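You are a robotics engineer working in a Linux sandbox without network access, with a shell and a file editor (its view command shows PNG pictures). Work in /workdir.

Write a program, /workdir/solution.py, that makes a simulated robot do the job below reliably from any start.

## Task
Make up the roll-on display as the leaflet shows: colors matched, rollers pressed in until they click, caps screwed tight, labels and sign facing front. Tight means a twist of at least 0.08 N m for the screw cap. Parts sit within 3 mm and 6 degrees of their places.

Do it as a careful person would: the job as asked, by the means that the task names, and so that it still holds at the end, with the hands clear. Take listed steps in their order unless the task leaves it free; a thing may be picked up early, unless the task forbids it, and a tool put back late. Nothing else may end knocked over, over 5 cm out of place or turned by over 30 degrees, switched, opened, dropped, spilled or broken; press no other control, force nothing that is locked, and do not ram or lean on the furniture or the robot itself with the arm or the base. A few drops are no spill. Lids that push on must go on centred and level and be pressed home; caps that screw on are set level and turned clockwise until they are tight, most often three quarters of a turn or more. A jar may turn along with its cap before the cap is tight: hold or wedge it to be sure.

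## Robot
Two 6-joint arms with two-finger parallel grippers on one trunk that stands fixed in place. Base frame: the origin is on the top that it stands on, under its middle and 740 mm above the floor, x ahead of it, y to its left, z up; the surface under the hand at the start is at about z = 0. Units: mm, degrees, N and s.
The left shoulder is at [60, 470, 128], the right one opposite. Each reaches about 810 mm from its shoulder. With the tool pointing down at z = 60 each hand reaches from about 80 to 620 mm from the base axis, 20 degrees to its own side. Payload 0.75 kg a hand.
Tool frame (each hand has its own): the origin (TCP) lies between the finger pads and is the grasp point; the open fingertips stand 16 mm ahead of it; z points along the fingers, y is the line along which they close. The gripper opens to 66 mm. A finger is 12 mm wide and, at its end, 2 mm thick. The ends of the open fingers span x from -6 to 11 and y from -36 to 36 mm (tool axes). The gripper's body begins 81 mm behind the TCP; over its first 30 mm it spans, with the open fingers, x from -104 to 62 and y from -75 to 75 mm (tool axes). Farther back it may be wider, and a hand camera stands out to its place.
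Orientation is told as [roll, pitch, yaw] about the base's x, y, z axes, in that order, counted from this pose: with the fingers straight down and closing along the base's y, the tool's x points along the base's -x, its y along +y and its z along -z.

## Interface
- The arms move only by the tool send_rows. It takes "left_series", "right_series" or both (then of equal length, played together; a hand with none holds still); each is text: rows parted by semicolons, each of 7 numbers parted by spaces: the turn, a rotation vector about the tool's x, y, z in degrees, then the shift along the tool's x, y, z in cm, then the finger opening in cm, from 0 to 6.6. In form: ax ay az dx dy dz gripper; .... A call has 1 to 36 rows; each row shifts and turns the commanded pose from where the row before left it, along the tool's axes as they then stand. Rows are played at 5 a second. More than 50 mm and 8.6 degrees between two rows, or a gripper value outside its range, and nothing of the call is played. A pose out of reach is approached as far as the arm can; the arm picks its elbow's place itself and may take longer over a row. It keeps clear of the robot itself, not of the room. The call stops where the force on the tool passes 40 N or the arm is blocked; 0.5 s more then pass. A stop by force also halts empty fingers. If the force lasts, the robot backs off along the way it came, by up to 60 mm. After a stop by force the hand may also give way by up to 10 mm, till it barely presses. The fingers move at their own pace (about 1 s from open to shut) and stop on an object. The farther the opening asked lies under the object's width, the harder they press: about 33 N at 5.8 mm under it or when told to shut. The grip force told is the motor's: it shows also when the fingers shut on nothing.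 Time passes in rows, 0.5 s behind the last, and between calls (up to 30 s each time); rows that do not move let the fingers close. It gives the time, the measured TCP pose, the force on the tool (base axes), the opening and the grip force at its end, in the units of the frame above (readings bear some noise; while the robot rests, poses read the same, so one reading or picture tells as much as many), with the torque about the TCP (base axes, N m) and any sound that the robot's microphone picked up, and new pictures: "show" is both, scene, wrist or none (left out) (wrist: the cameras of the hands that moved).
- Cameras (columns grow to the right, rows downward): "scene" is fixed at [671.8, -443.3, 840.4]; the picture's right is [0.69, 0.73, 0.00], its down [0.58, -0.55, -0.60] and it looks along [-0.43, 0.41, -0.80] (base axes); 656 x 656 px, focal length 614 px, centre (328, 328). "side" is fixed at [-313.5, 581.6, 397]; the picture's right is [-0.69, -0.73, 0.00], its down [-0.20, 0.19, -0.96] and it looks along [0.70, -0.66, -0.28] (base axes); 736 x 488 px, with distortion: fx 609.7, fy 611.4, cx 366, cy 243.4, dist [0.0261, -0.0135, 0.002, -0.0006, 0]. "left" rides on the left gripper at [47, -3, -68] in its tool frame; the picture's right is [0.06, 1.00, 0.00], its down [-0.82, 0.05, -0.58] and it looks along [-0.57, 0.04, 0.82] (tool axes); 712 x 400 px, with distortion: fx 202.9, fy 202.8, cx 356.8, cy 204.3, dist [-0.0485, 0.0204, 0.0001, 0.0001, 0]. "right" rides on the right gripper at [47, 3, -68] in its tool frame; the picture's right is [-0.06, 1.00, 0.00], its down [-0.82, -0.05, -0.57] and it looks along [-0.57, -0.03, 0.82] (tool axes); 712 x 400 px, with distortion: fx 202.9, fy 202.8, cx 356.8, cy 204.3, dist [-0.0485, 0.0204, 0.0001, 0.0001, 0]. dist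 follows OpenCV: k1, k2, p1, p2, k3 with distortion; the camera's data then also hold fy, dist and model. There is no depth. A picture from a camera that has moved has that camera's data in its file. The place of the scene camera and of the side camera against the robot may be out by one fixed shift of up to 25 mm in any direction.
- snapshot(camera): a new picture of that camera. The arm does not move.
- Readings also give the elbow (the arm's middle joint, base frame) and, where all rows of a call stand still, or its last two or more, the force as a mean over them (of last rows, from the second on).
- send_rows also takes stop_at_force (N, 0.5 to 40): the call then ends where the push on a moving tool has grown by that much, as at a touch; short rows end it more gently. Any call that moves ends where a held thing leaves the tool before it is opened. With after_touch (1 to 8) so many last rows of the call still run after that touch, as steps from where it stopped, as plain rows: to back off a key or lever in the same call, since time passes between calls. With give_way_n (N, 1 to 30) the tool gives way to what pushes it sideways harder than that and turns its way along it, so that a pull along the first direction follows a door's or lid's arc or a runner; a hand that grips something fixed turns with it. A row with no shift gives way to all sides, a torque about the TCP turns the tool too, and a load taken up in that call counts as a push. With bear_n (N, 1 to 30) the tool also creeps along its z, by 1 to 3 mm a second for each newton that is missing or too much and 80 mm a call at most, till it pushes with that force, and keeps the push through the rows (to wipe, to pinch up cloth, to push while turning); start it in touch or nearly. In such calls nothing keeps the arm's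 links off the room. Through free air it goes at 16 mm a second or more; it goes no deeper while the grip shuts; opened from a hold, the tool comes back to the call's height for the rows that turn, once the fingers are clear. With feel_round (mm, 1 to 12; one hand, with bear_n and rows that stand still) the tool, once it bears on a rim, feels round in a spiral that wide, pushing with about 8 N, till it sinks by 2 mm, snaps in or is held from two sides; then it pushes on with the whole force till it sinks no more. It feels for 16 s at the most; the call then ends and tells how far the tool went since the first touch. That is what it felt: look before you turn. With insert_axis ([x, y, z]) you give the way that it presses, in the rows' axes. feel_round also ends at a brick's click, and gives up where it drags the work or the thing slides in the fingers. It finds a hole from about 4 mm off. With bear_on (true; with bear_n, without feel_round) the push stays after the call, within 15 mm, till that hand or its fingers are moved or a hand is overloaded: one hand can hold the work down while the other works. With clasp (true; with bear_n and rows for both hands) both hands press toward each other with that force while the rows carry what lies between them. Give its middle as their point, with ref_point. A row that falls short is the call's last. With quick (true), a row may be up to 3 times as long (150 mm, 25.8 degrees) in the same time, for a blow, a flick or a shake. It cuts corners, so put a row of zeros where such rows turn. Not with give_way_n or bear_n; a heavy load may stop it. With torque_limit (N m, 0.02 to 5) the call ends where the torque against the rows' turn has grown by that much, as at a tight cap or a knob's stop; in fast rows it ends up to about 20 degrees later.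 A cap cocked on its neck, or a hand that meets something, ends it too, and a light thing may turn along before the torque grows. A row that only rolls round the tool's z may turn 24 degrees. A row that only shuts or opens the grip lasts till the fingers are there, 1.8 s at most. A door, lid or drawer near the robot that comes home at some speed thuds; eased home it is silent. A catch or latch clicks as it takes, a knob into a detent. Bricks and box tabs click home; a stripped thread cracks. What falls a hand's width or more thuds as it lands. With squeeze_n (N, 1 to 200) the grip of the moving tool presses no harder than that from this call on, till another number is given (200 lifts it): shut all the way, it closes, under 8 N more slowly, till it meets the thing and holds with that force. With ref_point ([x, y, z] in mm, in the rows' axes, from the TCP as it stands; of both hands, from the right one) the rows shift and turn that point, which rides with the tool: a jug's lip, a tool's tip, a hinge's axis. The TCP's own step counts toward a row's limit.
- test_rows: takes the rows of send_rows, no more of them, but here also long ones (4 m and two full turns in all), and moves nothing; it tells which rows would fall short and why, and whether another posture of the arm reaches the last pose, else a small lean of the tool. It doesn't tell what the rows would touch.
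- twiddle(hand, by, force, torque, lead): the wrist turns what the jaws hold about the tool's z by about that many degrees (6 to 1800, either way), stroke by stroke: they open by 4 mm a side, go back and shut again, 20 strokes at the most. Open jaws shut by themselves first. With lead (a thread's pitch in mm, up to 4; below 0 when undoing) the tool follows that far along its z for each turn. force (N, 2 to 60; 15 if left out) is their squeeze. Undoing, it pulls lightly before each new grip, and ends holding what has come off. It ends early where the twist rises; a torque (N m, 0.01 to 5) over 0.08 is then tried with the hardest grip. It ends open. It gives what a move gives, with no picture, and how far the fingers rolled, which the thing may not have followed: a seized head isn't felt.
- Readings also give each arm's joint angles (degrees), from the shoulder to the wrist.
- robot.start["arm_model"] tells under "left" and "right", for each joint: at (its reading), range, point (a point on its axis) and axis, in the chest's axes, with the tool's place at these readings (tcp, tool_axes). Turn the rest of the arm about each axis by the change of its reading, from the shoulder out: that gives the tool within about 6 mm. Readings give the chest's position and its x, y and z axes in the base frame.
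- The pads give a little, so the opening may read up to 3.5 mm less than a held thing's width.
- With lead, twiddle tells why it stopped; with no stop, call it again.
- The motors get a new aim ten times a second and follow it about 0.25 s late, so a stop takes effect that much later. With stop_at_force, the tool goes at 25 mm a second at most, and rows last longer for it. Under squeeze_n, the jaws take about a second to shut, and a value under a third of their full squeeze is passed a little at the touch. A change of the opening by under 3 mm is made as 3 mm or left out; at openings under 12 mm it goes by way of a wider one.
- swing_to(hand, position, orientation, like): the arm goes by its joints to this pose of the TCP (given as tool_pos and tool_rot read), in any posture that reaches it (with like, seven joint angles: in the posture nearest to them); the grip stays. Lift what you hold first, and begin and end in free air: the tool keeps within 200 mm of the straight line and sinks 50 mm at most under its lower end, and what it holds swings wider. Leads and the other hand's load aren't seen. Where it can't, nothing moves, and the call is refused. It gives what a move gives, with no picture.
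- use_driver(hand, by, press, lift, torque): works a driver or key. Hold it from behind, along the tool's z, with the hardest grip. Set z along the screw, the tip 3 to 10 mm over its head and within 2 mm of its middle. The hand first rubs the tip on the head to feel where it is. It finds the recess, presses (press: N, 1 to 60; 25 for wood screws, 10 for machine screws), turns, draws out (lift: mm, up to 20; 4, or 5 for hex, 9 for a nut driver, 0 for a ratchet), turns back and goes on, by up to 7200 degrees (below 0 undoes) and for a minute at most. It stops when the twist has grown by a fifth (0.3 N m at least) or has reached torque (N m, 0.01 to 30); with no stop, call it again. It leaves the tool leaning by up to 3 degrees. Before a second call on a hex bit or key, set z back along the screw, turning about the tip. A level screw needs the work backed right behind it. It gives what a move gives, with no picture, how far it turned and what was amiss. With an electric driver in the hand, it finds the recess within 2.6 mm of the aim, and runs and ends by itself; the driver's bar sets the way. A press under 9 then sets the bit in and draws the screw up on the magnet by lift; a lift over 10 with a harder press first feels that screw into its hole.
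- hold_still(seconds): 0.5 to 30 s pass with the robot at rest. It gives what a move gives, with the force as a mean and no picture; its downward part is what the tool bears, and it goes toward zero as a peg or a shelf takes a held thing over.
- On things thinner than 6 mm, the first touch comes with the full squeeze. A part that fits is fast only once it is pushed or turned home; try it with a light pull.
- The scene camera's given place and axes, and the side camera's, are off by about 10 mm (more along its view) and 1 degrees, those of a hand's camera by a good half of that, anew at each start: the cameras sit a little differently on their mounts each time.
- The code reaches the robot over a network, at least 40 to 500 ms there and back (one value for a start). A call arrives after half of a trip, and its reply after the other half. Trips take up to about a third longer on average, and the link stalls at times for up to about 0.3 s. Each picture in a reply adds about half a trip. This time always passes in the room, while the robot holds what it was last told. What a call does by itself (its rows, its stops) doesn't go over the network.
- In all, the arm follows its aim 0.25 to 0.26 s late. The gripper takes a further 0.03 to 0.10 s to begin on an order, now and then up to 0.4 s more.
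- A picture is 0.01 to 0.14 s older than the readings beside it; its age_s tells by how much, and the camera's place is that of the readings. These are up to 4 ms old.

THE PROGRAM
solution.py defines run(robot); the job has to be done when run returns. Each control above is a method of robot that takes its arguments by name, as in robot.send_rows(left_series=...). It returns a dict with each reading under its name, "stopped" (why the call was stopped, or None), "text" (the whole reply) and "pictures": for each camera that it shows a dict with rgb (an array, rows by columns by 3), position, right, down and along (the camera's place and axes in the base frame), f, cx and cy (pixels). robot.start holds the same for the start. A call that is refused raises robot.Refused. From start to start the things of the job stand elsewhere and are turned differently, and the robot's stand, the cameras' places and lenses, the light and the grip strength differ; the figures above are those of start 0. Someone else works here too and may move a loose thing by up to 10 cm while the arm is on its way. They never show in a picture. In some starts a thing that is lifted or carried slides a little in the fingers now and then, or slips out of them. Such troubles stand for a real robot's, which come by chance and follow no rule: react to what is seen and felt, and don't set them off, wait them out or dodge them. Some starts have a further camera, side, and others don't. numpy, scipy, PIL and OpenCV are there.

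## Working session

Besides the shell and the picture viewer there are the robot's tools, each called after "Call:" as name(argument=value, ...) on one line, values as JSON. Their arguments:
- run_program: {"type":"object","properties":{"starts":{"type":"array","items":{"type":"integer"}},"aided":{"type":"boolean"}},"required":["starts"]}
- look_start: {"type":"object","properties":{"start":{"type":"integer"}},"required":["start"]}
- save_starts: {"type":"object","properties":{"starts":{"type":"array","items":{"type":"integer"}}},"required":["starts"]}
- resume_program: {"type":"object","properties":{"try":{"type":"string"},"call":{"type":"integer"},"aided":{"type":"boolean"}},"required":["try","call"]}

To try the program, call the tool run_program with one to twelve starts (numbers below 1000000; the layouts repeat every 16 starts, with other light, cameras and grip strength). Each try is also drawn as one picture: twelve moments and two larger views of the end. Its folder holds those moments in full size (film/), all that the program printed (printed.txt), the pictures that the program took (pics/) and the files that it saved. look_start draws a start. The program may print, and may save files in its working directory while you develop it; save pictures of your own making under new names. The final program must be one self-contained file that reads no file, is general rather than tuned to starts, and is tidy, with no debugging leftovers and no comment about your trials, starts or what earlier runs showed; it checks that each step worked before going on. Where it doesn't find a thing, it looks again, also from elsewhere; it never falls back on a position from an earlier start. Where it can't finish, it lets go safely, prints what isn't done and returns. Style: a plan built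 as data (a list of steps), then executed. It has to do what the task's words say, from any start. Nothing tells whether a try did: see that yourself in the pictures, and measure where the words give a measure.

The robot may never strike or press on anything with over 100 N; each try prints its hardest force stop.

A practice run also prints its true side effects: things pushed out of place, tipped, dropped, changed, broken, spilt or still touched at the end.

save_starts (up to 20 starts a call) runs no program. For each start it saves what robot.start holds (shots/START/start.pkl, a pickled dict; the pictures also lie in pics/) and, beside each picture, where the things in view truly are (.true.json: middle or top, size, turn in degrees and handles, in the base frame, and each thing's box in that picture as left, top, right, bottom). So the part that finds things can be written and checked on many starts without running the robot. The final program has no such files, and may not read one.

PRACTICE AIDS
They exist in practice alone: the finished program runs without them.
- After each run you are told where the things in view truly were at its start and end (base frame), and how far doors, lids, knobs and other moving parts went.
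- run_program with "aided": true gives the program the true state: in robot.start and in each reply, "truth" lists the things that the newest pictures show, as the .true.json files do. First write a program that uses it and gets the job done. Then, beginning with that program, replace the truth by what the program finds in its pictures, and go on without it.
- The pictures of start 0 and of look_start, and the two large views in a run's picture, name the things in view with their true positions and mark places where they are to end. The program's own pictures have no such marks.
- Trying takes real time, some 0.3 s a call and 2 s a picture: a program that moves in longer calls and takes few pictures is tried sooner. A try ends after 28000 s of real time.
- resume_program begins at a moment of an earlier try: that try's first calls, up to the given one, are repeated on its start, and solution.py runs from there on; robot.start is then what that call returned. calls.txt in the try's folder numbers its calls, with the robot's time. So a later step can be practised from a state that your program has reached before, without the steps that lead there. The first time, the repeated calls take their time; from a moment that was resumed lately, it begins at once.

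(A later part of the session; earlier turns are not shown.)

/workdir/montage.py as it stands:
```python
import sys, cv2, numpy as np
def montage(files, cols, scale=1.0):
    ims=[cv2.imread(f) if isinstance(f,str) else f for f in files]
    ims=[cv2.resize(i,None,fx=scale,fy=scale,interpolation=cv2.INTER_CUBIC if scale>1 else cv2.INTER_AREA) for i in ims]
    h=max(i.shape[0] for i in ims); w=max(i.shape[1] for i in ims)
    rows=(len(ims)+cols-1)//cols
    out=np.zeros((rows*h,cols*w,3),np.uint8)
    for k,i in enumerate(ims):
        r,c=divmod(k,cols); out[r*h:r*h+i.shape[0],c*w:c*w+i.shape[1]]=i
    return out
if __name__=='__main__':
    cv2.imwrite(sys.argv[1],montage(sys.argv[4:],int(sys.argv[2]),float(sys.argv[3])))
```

```bash
cd /workdir; cat > geo.py <<'E'
import numpy as np, pickle
from scipy.spatial.transform import Rotation as Rot
R0=np.diag([-1.,1.,-1.])
def toolR(rpy): return Rot.from_euler('xyz',rpy,degrees=True).as_matrix()@R0
def load(s): return pickle.load(open(f'/workdir/shots/{s}/start.pkl','rb'))
E
python3 - <<'E'
from geo import *
import os
np.set_printoptions(precision=3,suppress=True,linewidth=200)
for s in sorted(int(x) for x in os.listdir('shots')):
    d=load(s)
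    out=f'{s:5d} '
    for h in ['left','right']:
        R=toolR(d[h+'_tool_rot']); p=np.array(d[h+'_tool_pos']); c=d['pictures'][h]
        out+=f"{h} {np.round(R.T@(c['position']-p),1)} al {R.T@c['along']} r {R.T@c['right']} f {c['f']} {c['cx']},{c['cy']} {c['rgb'].shape[:2]} | "
    print(out, 'side' in d['pictures'])
E
```

```text
    0 left [ 47.2  -3.1 -69. ] al [-0.575  0.035  0.817] r [ 0.059  0.998 -0.002] f 202.9 356.8,204.3 (400, 712) | right [ 46.9   2.8 -68.5] al [-0.575 -0.035  0.818] r [-0.062  0.998 -0.002] f 202.9 356.8,204.3 (400, 712) |  True
    1 left [ 47.3  -3.  -69.4] al [-0.574  0.034  0.818] r [0.06  0.998 0.001] f 202.9 356.8,204.3 (400, 712) | right [ 47.    3.1 -68.4] al [-0.575 -0.035  0.818] r [-0.06   0.998  0.001] f 202.9 356.8,204.3 (400, 712) |  True
    2 left [ 47.2  -3.2 -69.5] al [-0.574  0.035  0.818] r [0.061 0.998 0.001] f 202.9 356.8,204.3 (400, 712) | right [ 47.    3.3 -68.4] al [-0.574 -0.034  0.818] r [-0.058  0.998  0.001] f 202.9 356.8,204.3 (400, 712) |  True
    3 left [ 47.2  -2.1 -69.1] al [-0.574  0.033  0.818] r [0.06  0.998 0.002] f 202.9 356.8,204.3 (400, 712) | right [ 49.2   2.9 -67. ] al [-0.575 -0.035  0.817] r [-0.06   0.998  0.   ] f 202.9 356.8,204.3 (400, 712) |  True
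    4 left [ 47.4  -2.6 -69.1] al [-0.574  0.034  0.818] r [0.061 0.998 0.001] f 202.9 356.8,204.3 (400, 712) | right [ 47.7   2.7 -67.8] al [-0.574 -0.034  0.818] r [-0.06   0.998  0.   ] f 202.9 356.8,204.3 (400, 712) |  True
    5 left [ 44.5  -2.1 -65.8] al [-0.574  0.034  0.818] r [0.06  0.998 0.001] f 202.9 356.8,204.3 (400, 712) | right [ 47.3   2.5 -68.2] al [-0.573 -0.034  0.819] r [-0.06   0.998 -0.   ] f 202.9 356.8,204.3 (400, 712) |  True
    6 left [ 46.6  -2.9 -69.5] al [-0.575  0.036  0.817] r [ 0.059  0.998 -0.003] f 202.9 356.8,204.3 (400, 712) | right [ 47.    3.1 -68.5] al [-0.574 -0.034  0.818] r [-0.061  0.998 -0.001] f 202.9 356.8,204.3 (400, 712) |  True
    7 left [ 46.6  -2.8 -68.9] al [-0.573  0.034  0.819] r [0.06  0.998 0.   ] f 202.9 356.8,204.3 (400, 712) | right [ 47.2   2.8 -68.6] al [-0.573 -0.034  0.819] r [-0.06   0.998 -0.   ] f 202.9 356.8,204.3 (400, 712) |  True
    8 left [ 47.   -2.7 -69.5] al [-0.574  0.034  0.818] r [0.061 0.998 0.002] f 202.9 356.8,204.3 (400, 712) | right [ 46.6   2.5 -68.6] al [-0.574 -0.036  0.818] r [-0.06   0.998  0.001] f 202.9 356.8,204.3 (400, 712) |  True
    9 left [ 46.3  -2.8 -67.9] al [-0.573  0.036  0.818] r [ 0.062  0.998 -0.001] f 202.9 356.8,204.3 (400, 712) | right [ 47.9   2.3 -67.5] al [-0.573 -0.032  0.819] r [-0.058  0.998 -0.001] f 202.9 356.8,204.3 (400, 712) |  True
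   10 left [ 47.2  -3.3 -69.4] al [-0.575  0.034  0.818] r [0.059 0.998 0.001] f 202.9 356.8,204.3 (400, 712) | right [ 47.1   3.1 -68.4] al [-0.575 -0.035  0.818] r [-0.06   0.998  0.001] f 202.9 356.8,204.3 (400, 712) |  True
   11 left [ 47.   -2.9 -69.4] al [-0.574  0.035  0.818] r [ 0.06   0.998 -0.001] f 202.9 356.8,204.3 (400, 712) | right [ 47.3   3.  -68.3] al [-0.574 -0.034  0.818] r [-0.06   0.998 -0.   ] f 202.9 356.8,204.3 (400, 712) |  True
   12 left [ 47.3  -2.6 -69.1] al [-0.575  0.034  0.817] r [ 0.057  0.998 -0.001] f 202.9 356.8,204.3 (400, 712) | right [ 47.1   2.3 -68.4] al [-0.575 -0.035  0.818] r [-0.062  0.998 -0.001] f 202.9 356.8,204.3 (400, 712) |  True
   13 left [ 46.6  -3.  -69.4] al [-0.573  0.034  0.819] r [ 0.06   0.998 -0.   ] f 202.9 356.8,204.3 (400, 712) | right [ 47.2   3.  -68.4] al [-0.574 -0.034  0.818] r [-0.059  0.998 -0.   ] f 202.9 356.8,204.3 (400, 712) |  True
   14 left [ 46.8  -2.6 -69.4] al [-0.574  0.034  0.818] r [ 0.058  0.998 -0.001] f 202.9 356.8,204.3 (400, 712) | right [ 44.7   2.5 -64.8] al [-0.574 -0.035  0.818] r [-0.061  0.998 -0.   ] f 202.9 356.8,204.3 (400, 712) |  True
   15 left [ 47.   -2.9 -69.1] al [-0.573  0.034  0.819] r [0.06  0.998 0.   ] f 202.9 356.8,204.3 (400, 712) | right [ 47.1   2.9 -68.3] al [-0.574 -0.035  0.818] r [-0.06   0.998  0.   ] f 202.9 356.8,204.3 (400, 712) |  True
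   16 left [ 47.3  -3.2 -69. ] al [-0.575  0.033  0.817] r [0.059 0.998 0.002] f 202.9 356.8,204.3 (400, 712) | right [ 46.9   3.1 -68.3] al [-0.575 -0.036  0.817] r [-0.061  0.998  0.002] f 202.9 356.8,204.3 (400, 712) |  True
   17 left [ 46.8  -3.2 -69.4] al [-0.574  0.034  0.818] r [0.06  0.998 0.   ] f 202.9 356.8,204.3 (400, 712) | right [ 47.    3.1 -68.5] al [-0.574 -0.035  0.818] r [-0.06   0.998  0.   ] f 202.9 356.8,204.3 (400, 712) |  True
   18 left [ 46.6  -2.7 -69. ] al [-0.575  0.035  0.817] r [0.061 0.998 0.001] f 202.9 356.8,204.3 (400, 712) | right [ 47.4   2.8 -68.7] al [-0.574 -0.034  0.818] r [-0.059  0.998  0.   ] f 202.9 356.8,204.3 (400, 712) |  True
   19 left [ 47.2  -2.6 -69.1] al [-0.574  0.034  0.818] r [0.061 0.998 0.001] f 202.9 356.8,204.3 (400, 712) | right [ 46.9   2.9 -68.5] al [-0.574 -0.034  0.818] r [-0.059  0.998  0.   ] f 202.9 356.8,204.3 (400, 712) |  True
   20 left [ 47.   -2.7 -69.4] al [-0.574  0.035  0.818] r [ 0.061  0.998 -0.   ] f 202.9 356.8,204.3 (400, 712) | right [ 46.8   2.9 -67.7] al [-0.574 -0.035  0.818] r [-0.059  0.998  0.001] f 202.9 356.8,204.3 (400, 712) |  True
   21 left [ 46.9  -3.2 -69.1] al [-0.574  0.035  0.818] r [ 0.06   0.998 -0.001] f 202.9 356.8,204.3 (400, 712) | right [ 46.9   2.8 -68.7] al [-0.573 -0.034  0.819] r [-0.059  0.998 -0.   ] f 202.9 356.8,204.3 (400, 712) |  True
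   22 left [ 48.5  -3.1 -68.6] al [-0.574  0.036  0.818] r [ 0.062  0.998 -0.001] f 202.9 356.8,204.3 (400, 712) | right [ 46.8   2.9 -68.4] al [-0.573 -0.033  0.819] r [-0.058  0.998 -0.001] f 202.9 356.8,204.3 (400, 712) |  True
   23 left [ 47.4  -2.6 -69.1] al [-0.575  0.033  0.818] r [0.06  0.998 0.002] f 202.9 356.8,204.3 (400, 712) | right [ 46.9   2.7 -68.3] al [-0.574 -0.035  0.818] r [-0.059  0.998  0.002] f 202.9 356.8,204.3 (400, 712) |  True
   24 left [ 47.   -2.3 -69.5] al [-0.574  0.034  0.818] r [0.06  0.998 0.   ] f 202.9 356.8,204.3 (400, 712) | right [ 45.2   2.4 -66. ] al [-0.574 -0.036  0.818] r [-0.061  0.998  0.001] f 202.9 356.8,204.3 (400, 712) |  True
   25 left [ 47.2  -3.  -69.1] al [-0.575  0.033  0.817] r [0.058 0.998 0.   ] f 202.9 356.8,204.3 (400, 712) | right [ 47.    3.  -68.6] al [-0.575 -0.035  0.818] r [-0.062  0.998 -0.001] f 202.9 356.8,204.3 (400, 712) |  True
   26 left [ 47.2  -2.6 -69.3] al [-0.574  0.034  0.818] r [0.06  0.998 0.001] f 202.9 356.8,204.3 (400, 712) | right [ 47.    2.8 -68.6] al [-0.573 -0.035  0.819] r [-0.059  0.998  0.001] f 202.9 356.8,204.3 (400, 712) |  True
   27 left [ 47.1  -2.9 -69.4] al [-0.573  0.033  0.819] r [0.058 0.998 0.   ] f 202.9 356.8,204.3 (400, 712) | right [ 46.8   3.  -68.3] al [-0.573 -0.036  0.819] r [-0.062  0.998  0.001] f 202.9 356.8,204.3 (400, 712) |  True
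   28 left [ 47.2  -3.  -69.1] al [-0.573  0.033  0.819] r [0.059 0.998 0.001] f 202.9 356.8,204.3 (400, 712) | right [ 47.    2.9 -68.5] al [-0.573 -0.035  0.819] r [-0.06   0.998  0.001] f 202.9 356.8,204.3 (400, 712) |  True
   29 left [ 47.   -2.9 -69.1] al [-0.574  0.033  0.818] r [0.059 0.998 0.001] f 202.9 356.8,204.3 (400, 712) | right [ 47.    2.9 -68.3] al [-0.575 -0.036  0.818] r [-0.06   0.998  0.001] f 202.9 356.8,204.3 (400, 712) |  True
   30 left [ 47.2  -2.2 -69.3] al [-0.575  0.036  0.817] r [ 0.06   0.998 -0.002] f 202.9 356.8,204.3 (400, 712) | right [ 47.4   2.4 -68.5] al [-0.575 -0.032  0.818] r [-0.059  0.998 -0.002] f 202.9 356.8,204.3 (400, 712) |  True
   31 left [ 46.9  -2.5 -69.4] al [-0.575  0.032  0.818] r [0.058 0.998 0.001] f 202.9 356.8,204.3 (400, 712) | right [ 47.1   2.8 -68.1] al [-0.574 -0.036  0.818] r [-0.06   0.998  0.001] f 202.9 356.8,204.3 (400, 712) |  True
   41 left [ 46.6  -2.9 -69.4] al [-0.574  0.034  0.818] r [0.062 0.998 0.001] f 202.9 356.8,204.3 (400, 712) | right [ 47.2   3.  -68.3] al [-0.574 -0.033  0.818] r [-0.058  0.998 -0.   ] f 202.9 356.8,204.3 (400, 712) |  True
   57 left [ 47.1  -2.8 -69.4] al [-0.575  0.034  0.817] r [ 0.06   0.998 -0.   ] f 202.9 356.8,204.3 (400, 712) | right [ 47.    2.7 -68.5] al [-0.575 -0.034  0.817] r [-0.059  0.998 -0.001] f 202.9 356.8,204.3 (400, 712) |  True
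 1000 left [ 46.6  -2.3 -69.4] al [-0.574  0.034  0.818] r [0.061 0.998 0.001] f 202.9 356.8,204.3 (400, 712) | right [ 47.2   2.9 -68.5] al [-0.574 -0.035  0.818] r [-0.059  0.998  0.001] f 202.9 356.8,204.3 (400, 712) |  True
54321 left [ 47.3  -2.4 -69.1] al [-0.573  0.034  0.819] r [0.06  0.998 0.   ] f 202.9 356.8,204.3 (400, 712) | right [ 46.9   2.9 -68.4] al [-0.572 -0.036  0.819] r [-0.061  0.998  0.001] f 202.9 356.8,204.3 (400, 712) |  True
```

```bash
cd /workdir; python3 montage.py v/m1.png 4 0.7 shots/{0,1,2,3,4,5,6,7,8,9,10,11,12,13,14,15,16,25,41,57}/pics/000_left.png;python3 montage.py v/m2.png 4 0.7 shots/{0,1,2,3,4,5,6,7,8,9,10,11,12,13,14,15,16,25,41,57}/pics/000_right.png
```

```text
(no output)
```

View /workdir/v/m1.png

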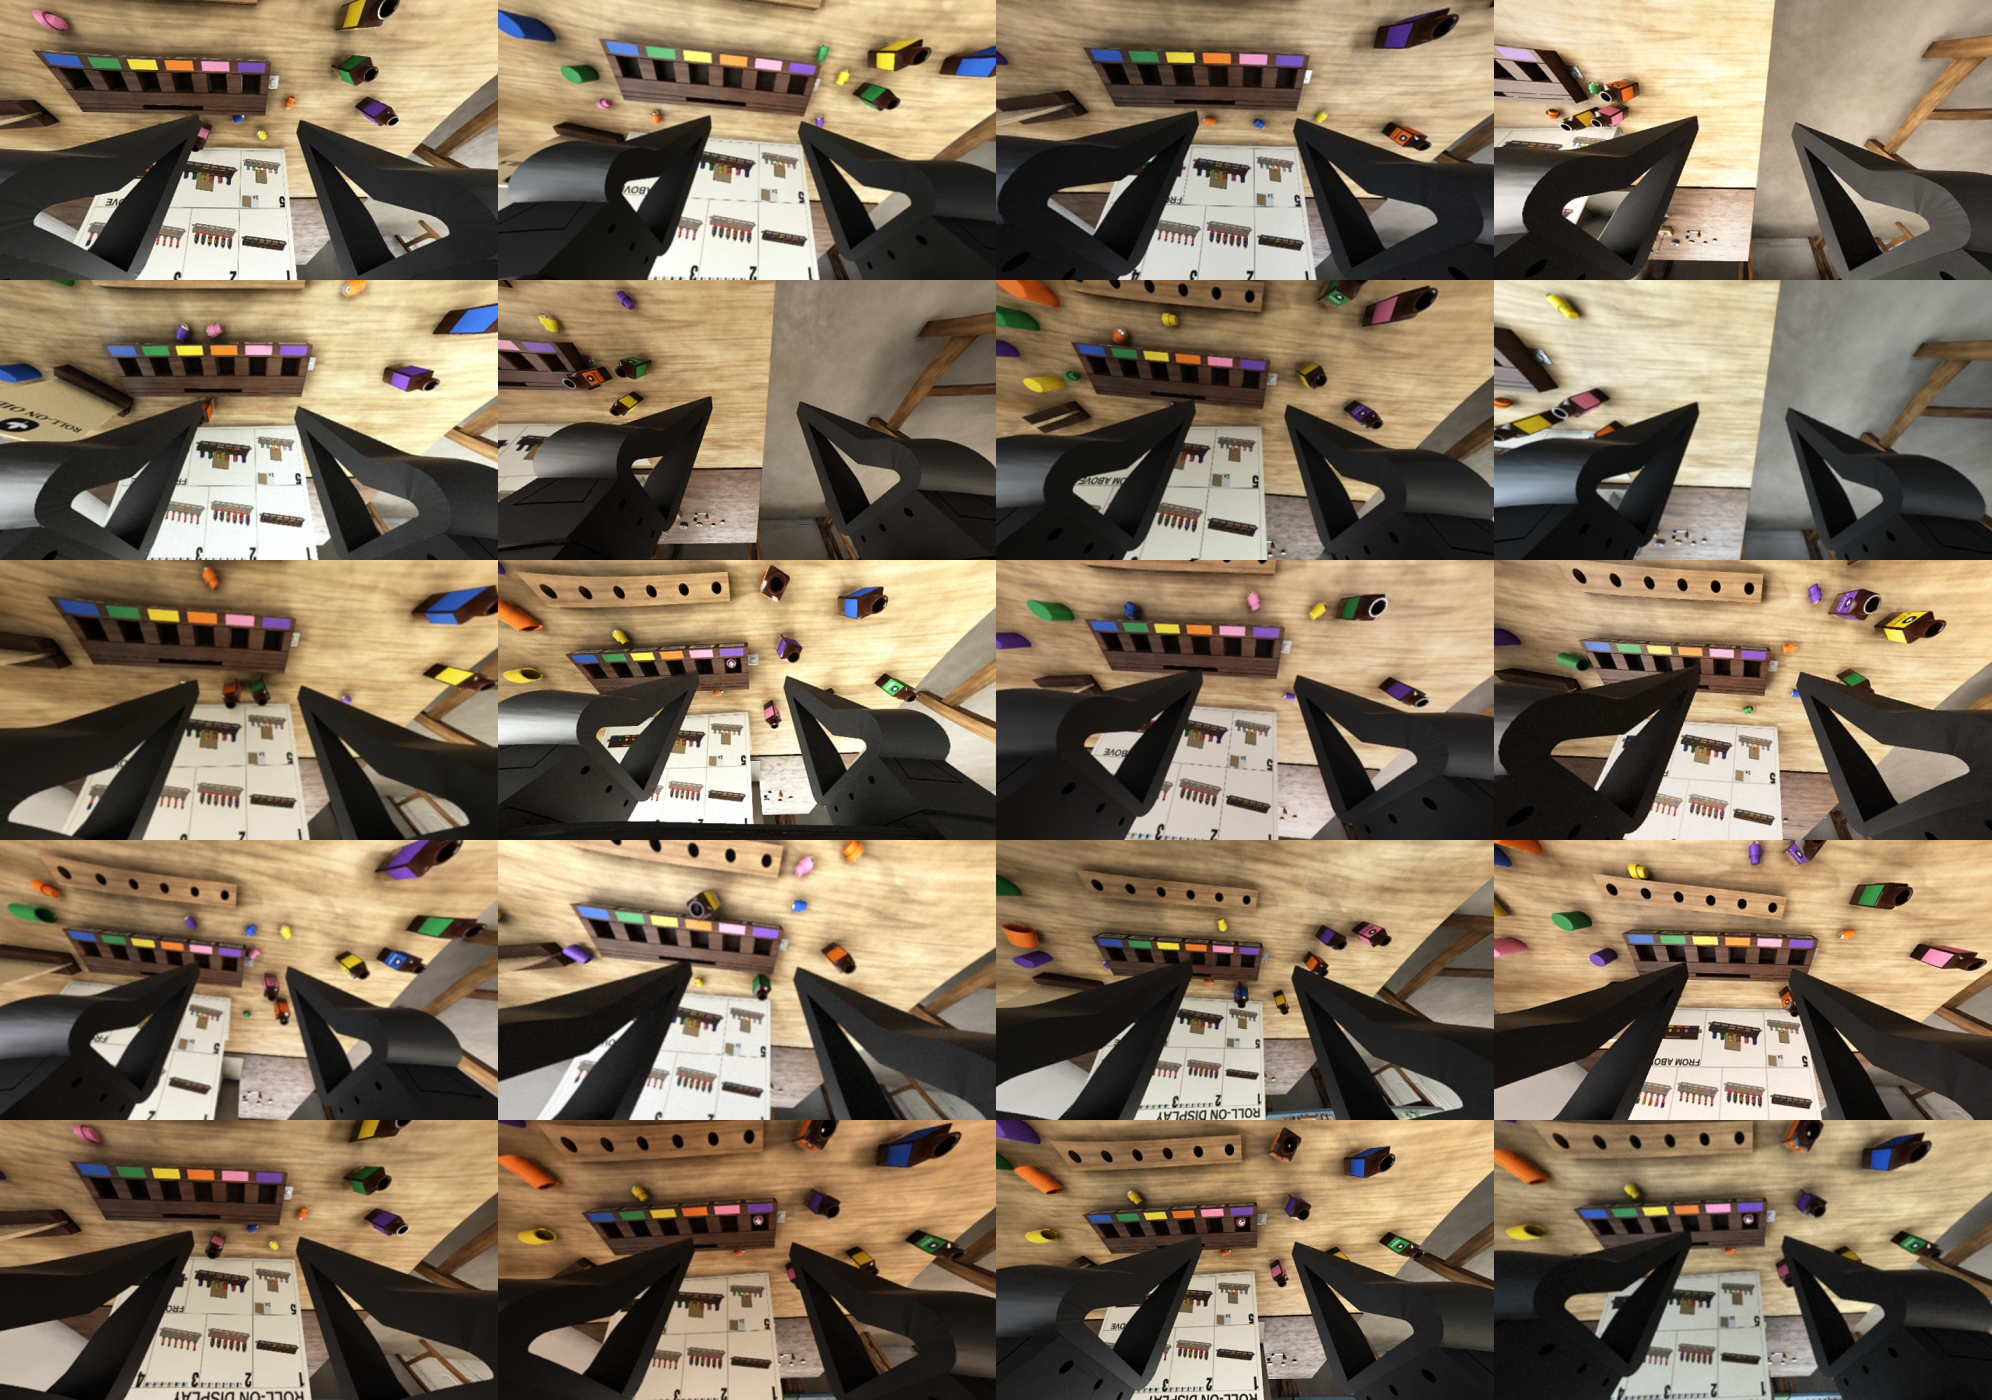

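View /workdir/v/m2.png

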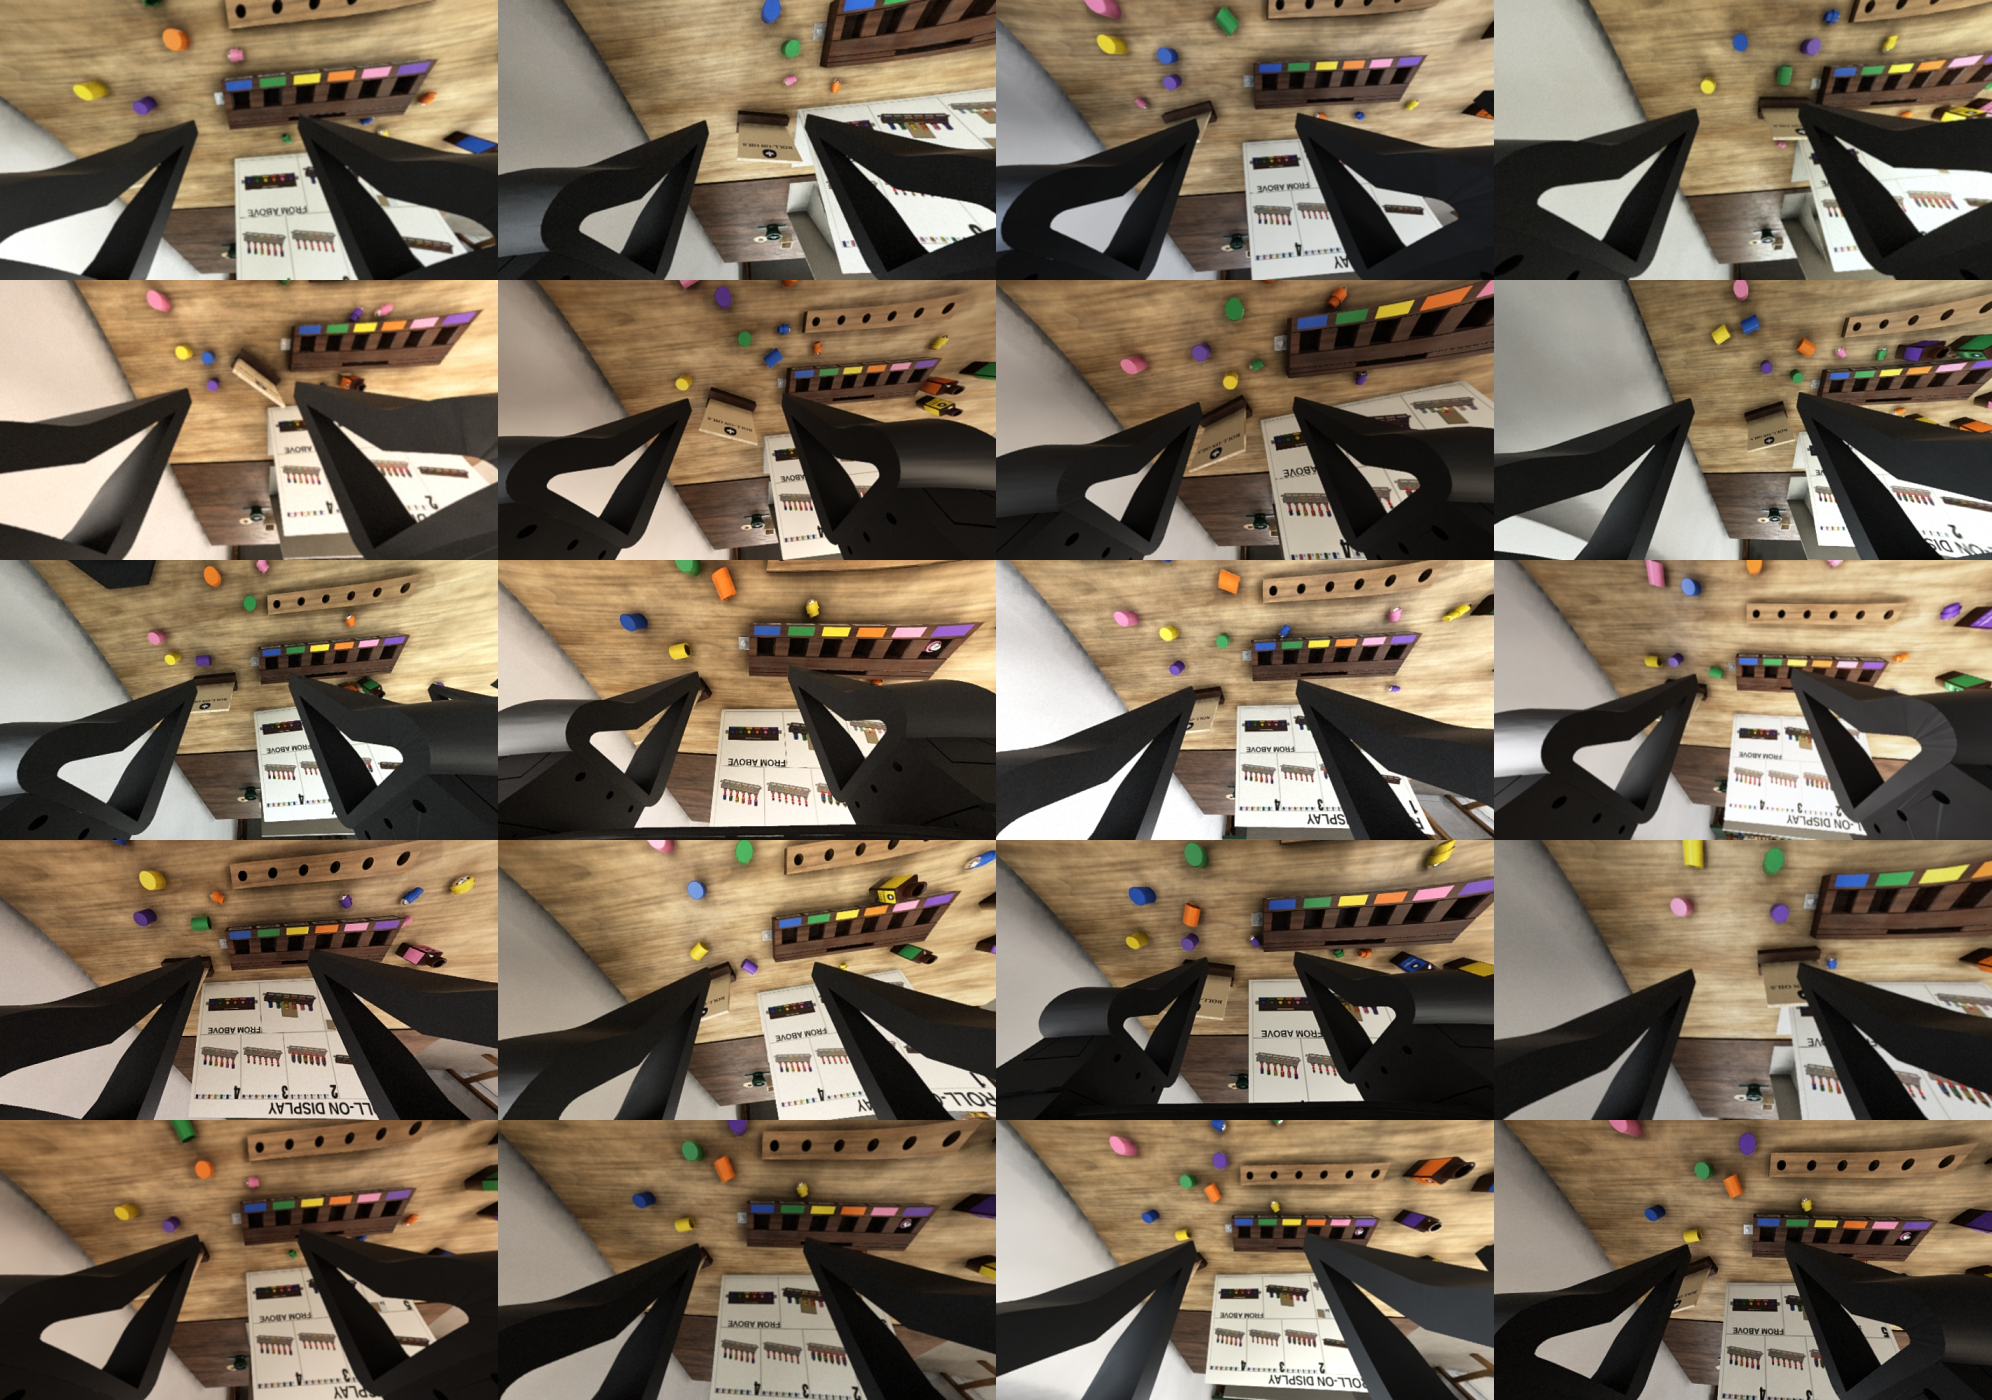

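```bash
cd /workdir; cat > solution.py <<'E'
import os, sys, time, pickle
import numpy as np
def run(robot):
    print(os.getcwd(), sys.version, os.cpu_count(), __file__ if '__file__' in globals() else None)
    print([a for a in dir(robot) if not a.startswith('_')])
    print(robot.start.keys())
    print(robot.start.get('truth'))
    try: print(os.listdir('/workdir'))
    except Exception as e: print('ERR',e)
    def show(tag,r,h='left'):
        print(tag, r['time'], r[h+'_tool_pos'], r[h+'_tool_rot'], r[h+'_force'], r[h+'_ft_torque'], r[h+'_opening'], r[h+'_joint angles'], r['stopped'])
    show('start',robot.start)
    for i in range(2):
        t=time.time(); r=robot.send_rows(left_series='0 0 0 0 0 0 6.6'); show('zero',r); print(time.time()-t)
    print(r['text'])
    r=robot.swing_to(hand='left',position=[300,150,200],orientation=[0,0,0]); show('swing',r); print(r['text'])
    r=robot.hold_still(seconds=1); show('hold',r)
    r=robot.send_rows(left_series='0 0 0 0 0 0 6.6'); show('zero',r)
    for ax,name in ((3,'x'),(4,'y'),(5,'z')):
        for d in [0.1]*5+[-0.1]*5+[2,-2]:
            v=[0]*6+[6.6]; v[ax]=d
            r=robot.send_rows(left_series=' '.join(map(str,v))); show(f'{name} {d}',r)
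    t=time.time(); r=robot.snapshot(camera='left'); print(time.time()-t, r.keys(), r['text'])
    t=time.time(); r=robot.snapshot(camera='scene'); print(time.time()-t)
    t=time.time(); r=robot.send_rows(left_series='0 0 0 0 0 0 3',show='wrist'); print(time.time()-t); print(r['text']); print(r.get('truth'))
    r=robot.test_rows(left_series='0 0 0 -50 0 0 3'); print(r)
E
```

```text
(no output)
```

Call:
run_program(starts=[0], aided=true)

```text
start 0: the program ran to its end; ended at 42 s after 45 calls; force stops 0; side effects: none; picture: runs/004_start0/film.png
truly, at the start (base frame, mm): lavender oil bottle middle [389.0, 362.0, 38.0], turned -126.0 degrees; rose oil bottle middle [455.0, 13.0, 38.0], turned -28.0 degrees; orange oil bottle middle [214.0, 190.0, 38.0], turned 60.0 degrees; lemon oil bottle middle [252.0, 262.0, 38.0], turned 94.0 degrees; mint oil bottle middle [318.0, 281.0, 38.0], turned -136.0 degrees; juniper oil bottle middle [498.0, 329.0, 38.0], turned 65.0 degrees; wooden sign middle [431.0, -367.0, 76.0], turned -83.0 degrees; roller plug middle [92.0, -247.0, 9.0], turned 52.0 degrees; screw cap middle [344.0, -364.0, 17.0], turned -128.0 degrees; roller plug middle [279.0, -177.0, 9.0], turned -29.0 degrees; screw cap middle [142.0, -363.0, 17.0], turned -100.0 degrees; roller plug middle [388.0, 196.0, 9.0], turned -7.0 degrees; screw cap middle [249.0, -263.0, 17.0], turned -86.0 degrees; roller plug middle [463.0, 144.0, 9.0], turned -138.0 degrees; screw cap middle [307.0, -447.0, 17.0], turned -125.0 degrees; roller plug middle [457.0, -81.0, 9.0], turned 33.0 degrees
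truly, at the end (base frame, mm): lavender oil bottle middle [389.0, 362.0, 38.0], turned -126.0 degrees; rose oil bottle middle [455.0, 13.0, 38.0], turned -28.0 degrees; orange oil bottle middle [214.0, 190.0, 38.0], turned 60.0 degrees; lemon oil bottle middle [252.0, 262.0, 38.0], turned 94.0 degrees; mint oil bottle middle [318.0, 281.0, 38.0], turned -136.0 degrees; juniper oil bottle middle [498.0, 329.0, 38.0], turned 65.0 degrees; wooden sign middle [431.0, -367.0, 76.0], turned -83.0 degrees; roller plug middle [92.0, -247.0, 9.0], turned 52.0 degrees; screw cap middle [344.0, -364.0, 17.0], turned -128.0 degrees; roller plug middle [279.0, -177.0, 9.0], turned -29.0 degrees; screw cap middle [142.0, -363.0, 17.0], turned -100.0 degrees; roller plug middle [388.0, 196.0, 9.0], turned -7.0 degrees; screw cap middle [249.0, -263.0, 17.0], turned -86.0 degrees; roller plug middle [463.0, 144.0, 9.0], turned -138.0 degrees; screw cap middle [307.0, -447.0, 17.0], turned -125.0 degrees; roller plug middle [457.0, -81.0, 9.0], turned 33.0 degrees
; short by 302.0 mm and 0.0 degrees; no clear posture reaches the last pose from here)', 'left hand would fall short': 'row 1 (row 1: the arm is stretched; short by 302.0 mm and 0.0 degrees; no clear posture reaches the last pose from here)', 'truth': [{'name': 'lavender oil bottle', 'centre': [389.0, 362.0, 38.0], 'size': [30.0, 30.0, 76.0], 'yaw': -126.0, 'tilt': 0, 'foot_top_z': [0.0, 76.0]}, {'name': 'rose oil bottle', 'centre': [455.0, 13.0, 38.0], 'size': [30.0, 30.0, 76.0], 'yaw': -28.0, 'tilt': 0, 'foot_top_z': [0.0, 76.0]}, {'name': 'orange oil bottle', 'centre': [214.0, 190.0, 38.0], 'size': [30.0, 30.0, 76.0], 'yaw': 60.0, 'tilt': 0, 'foot_top_z': [0.0, 76.0]}, {'name': 'lemon oil bottle', 'centre': [252.0, 262.0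, 38.0], 'size': [30.0, 30.0, 76.0], 'yaw': 94.0, 'tilt': 0, 'foot_top_z': [0.0, 76.0]}, {'name': 'mint oil bottle', 'centre': [318.0, 281.0, 38.0], 'size': [30.0, 30.0, 76.0], 'yaw': -136.0, 'tilt': 0, 'foot_top_z': [0.0, 76.0]}, {'name': 'juniper oil bottle', 'centre': [498.0, 329.0, 38.0], 'size': [30.0, 30.0, 76.0], 'yaw': 65.0, 'tilt': 0, 'foot_top_z': [0.0, 76.0]}, {'name': 'wooden sign', 'centre': [431.0, -367.0, 76.0], 'size': [110.0, 6.0, 140.0], 'yaw': -83.0, 'tilt': 0, 'foot_top_z': [6.0, 146.0]}, {'name': 'roller plug', 'centre': [92.0, -247.0, 9.0], 'size': [19.0, 19.0, 27.0], 'yaw': 52.0, 'tilt': 94, 'foot_top_z': [-3.0, 21.0]}, {'name': 'screw cap', 'centre': [344.0, -364.0, 17.0], 'size': [27.0, 27.0, 34.0], 'yaw': -128.0, 'tilt': 0, 'foot_top_z': [0.0, 34.0]}, {'name': 'roller plug', 'centre': [279.0, -177.0, 9.0], 'size': [19.0, 19.0, 27.0], 'yaw': -29.0, 'tilt': 94, 'foot_top_z': [-3.0, 21.0]}, {'name': 'screw cap', 'centre': [142.0, -363.0, 17.0], 'size': [27.0, 27.0, 34.0], 'yaw': -100.0, 'tilt': 0, 'foot_top_z': [0.0, 34.0]}, {'name': 'roller plug', 'centre': [388.0, 196.0, 9.0], 'size': [19.0, 19.0, 27.0], 'yaw': -7.0, 'tilt': 94, 'foot_top_z': [-1.0, 20.0]}, {'name': 'screw cap', 'centre': [249.0, -263.0, 17.0], 'size': [27.0, 27.0, 34.0], 'yaw': -86.0, 'tilt': 0, 'foot_top_z': [0.0, 34.0]}, {'name': 'roller plug', 'centre': [463.0, 144.0, 9.0], 'size': [19.0, 19.0, 27.0], 'yaw': -138.0, 'tilt': 94, 'foot_top_z': [-1.0, 20.0]}, {'name': 'screw cap', 'centre': [307.0, -447.0, 17.0], 'size': [27.0, 27.0, 34.0], 'yaw': -125.0, 'tilt': 0, 'foot_top_z': [0.0, 34.0]}, {'name': 'roller plug', 'centre': [457.0, -81.0, 9.0], 'size': [19.0, 19.0, 27.0], 'yaw': 33.0, 'tilt': 94, 'foot_top_z': [-1.0, 20.0]}], 'pictures': {}}
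```

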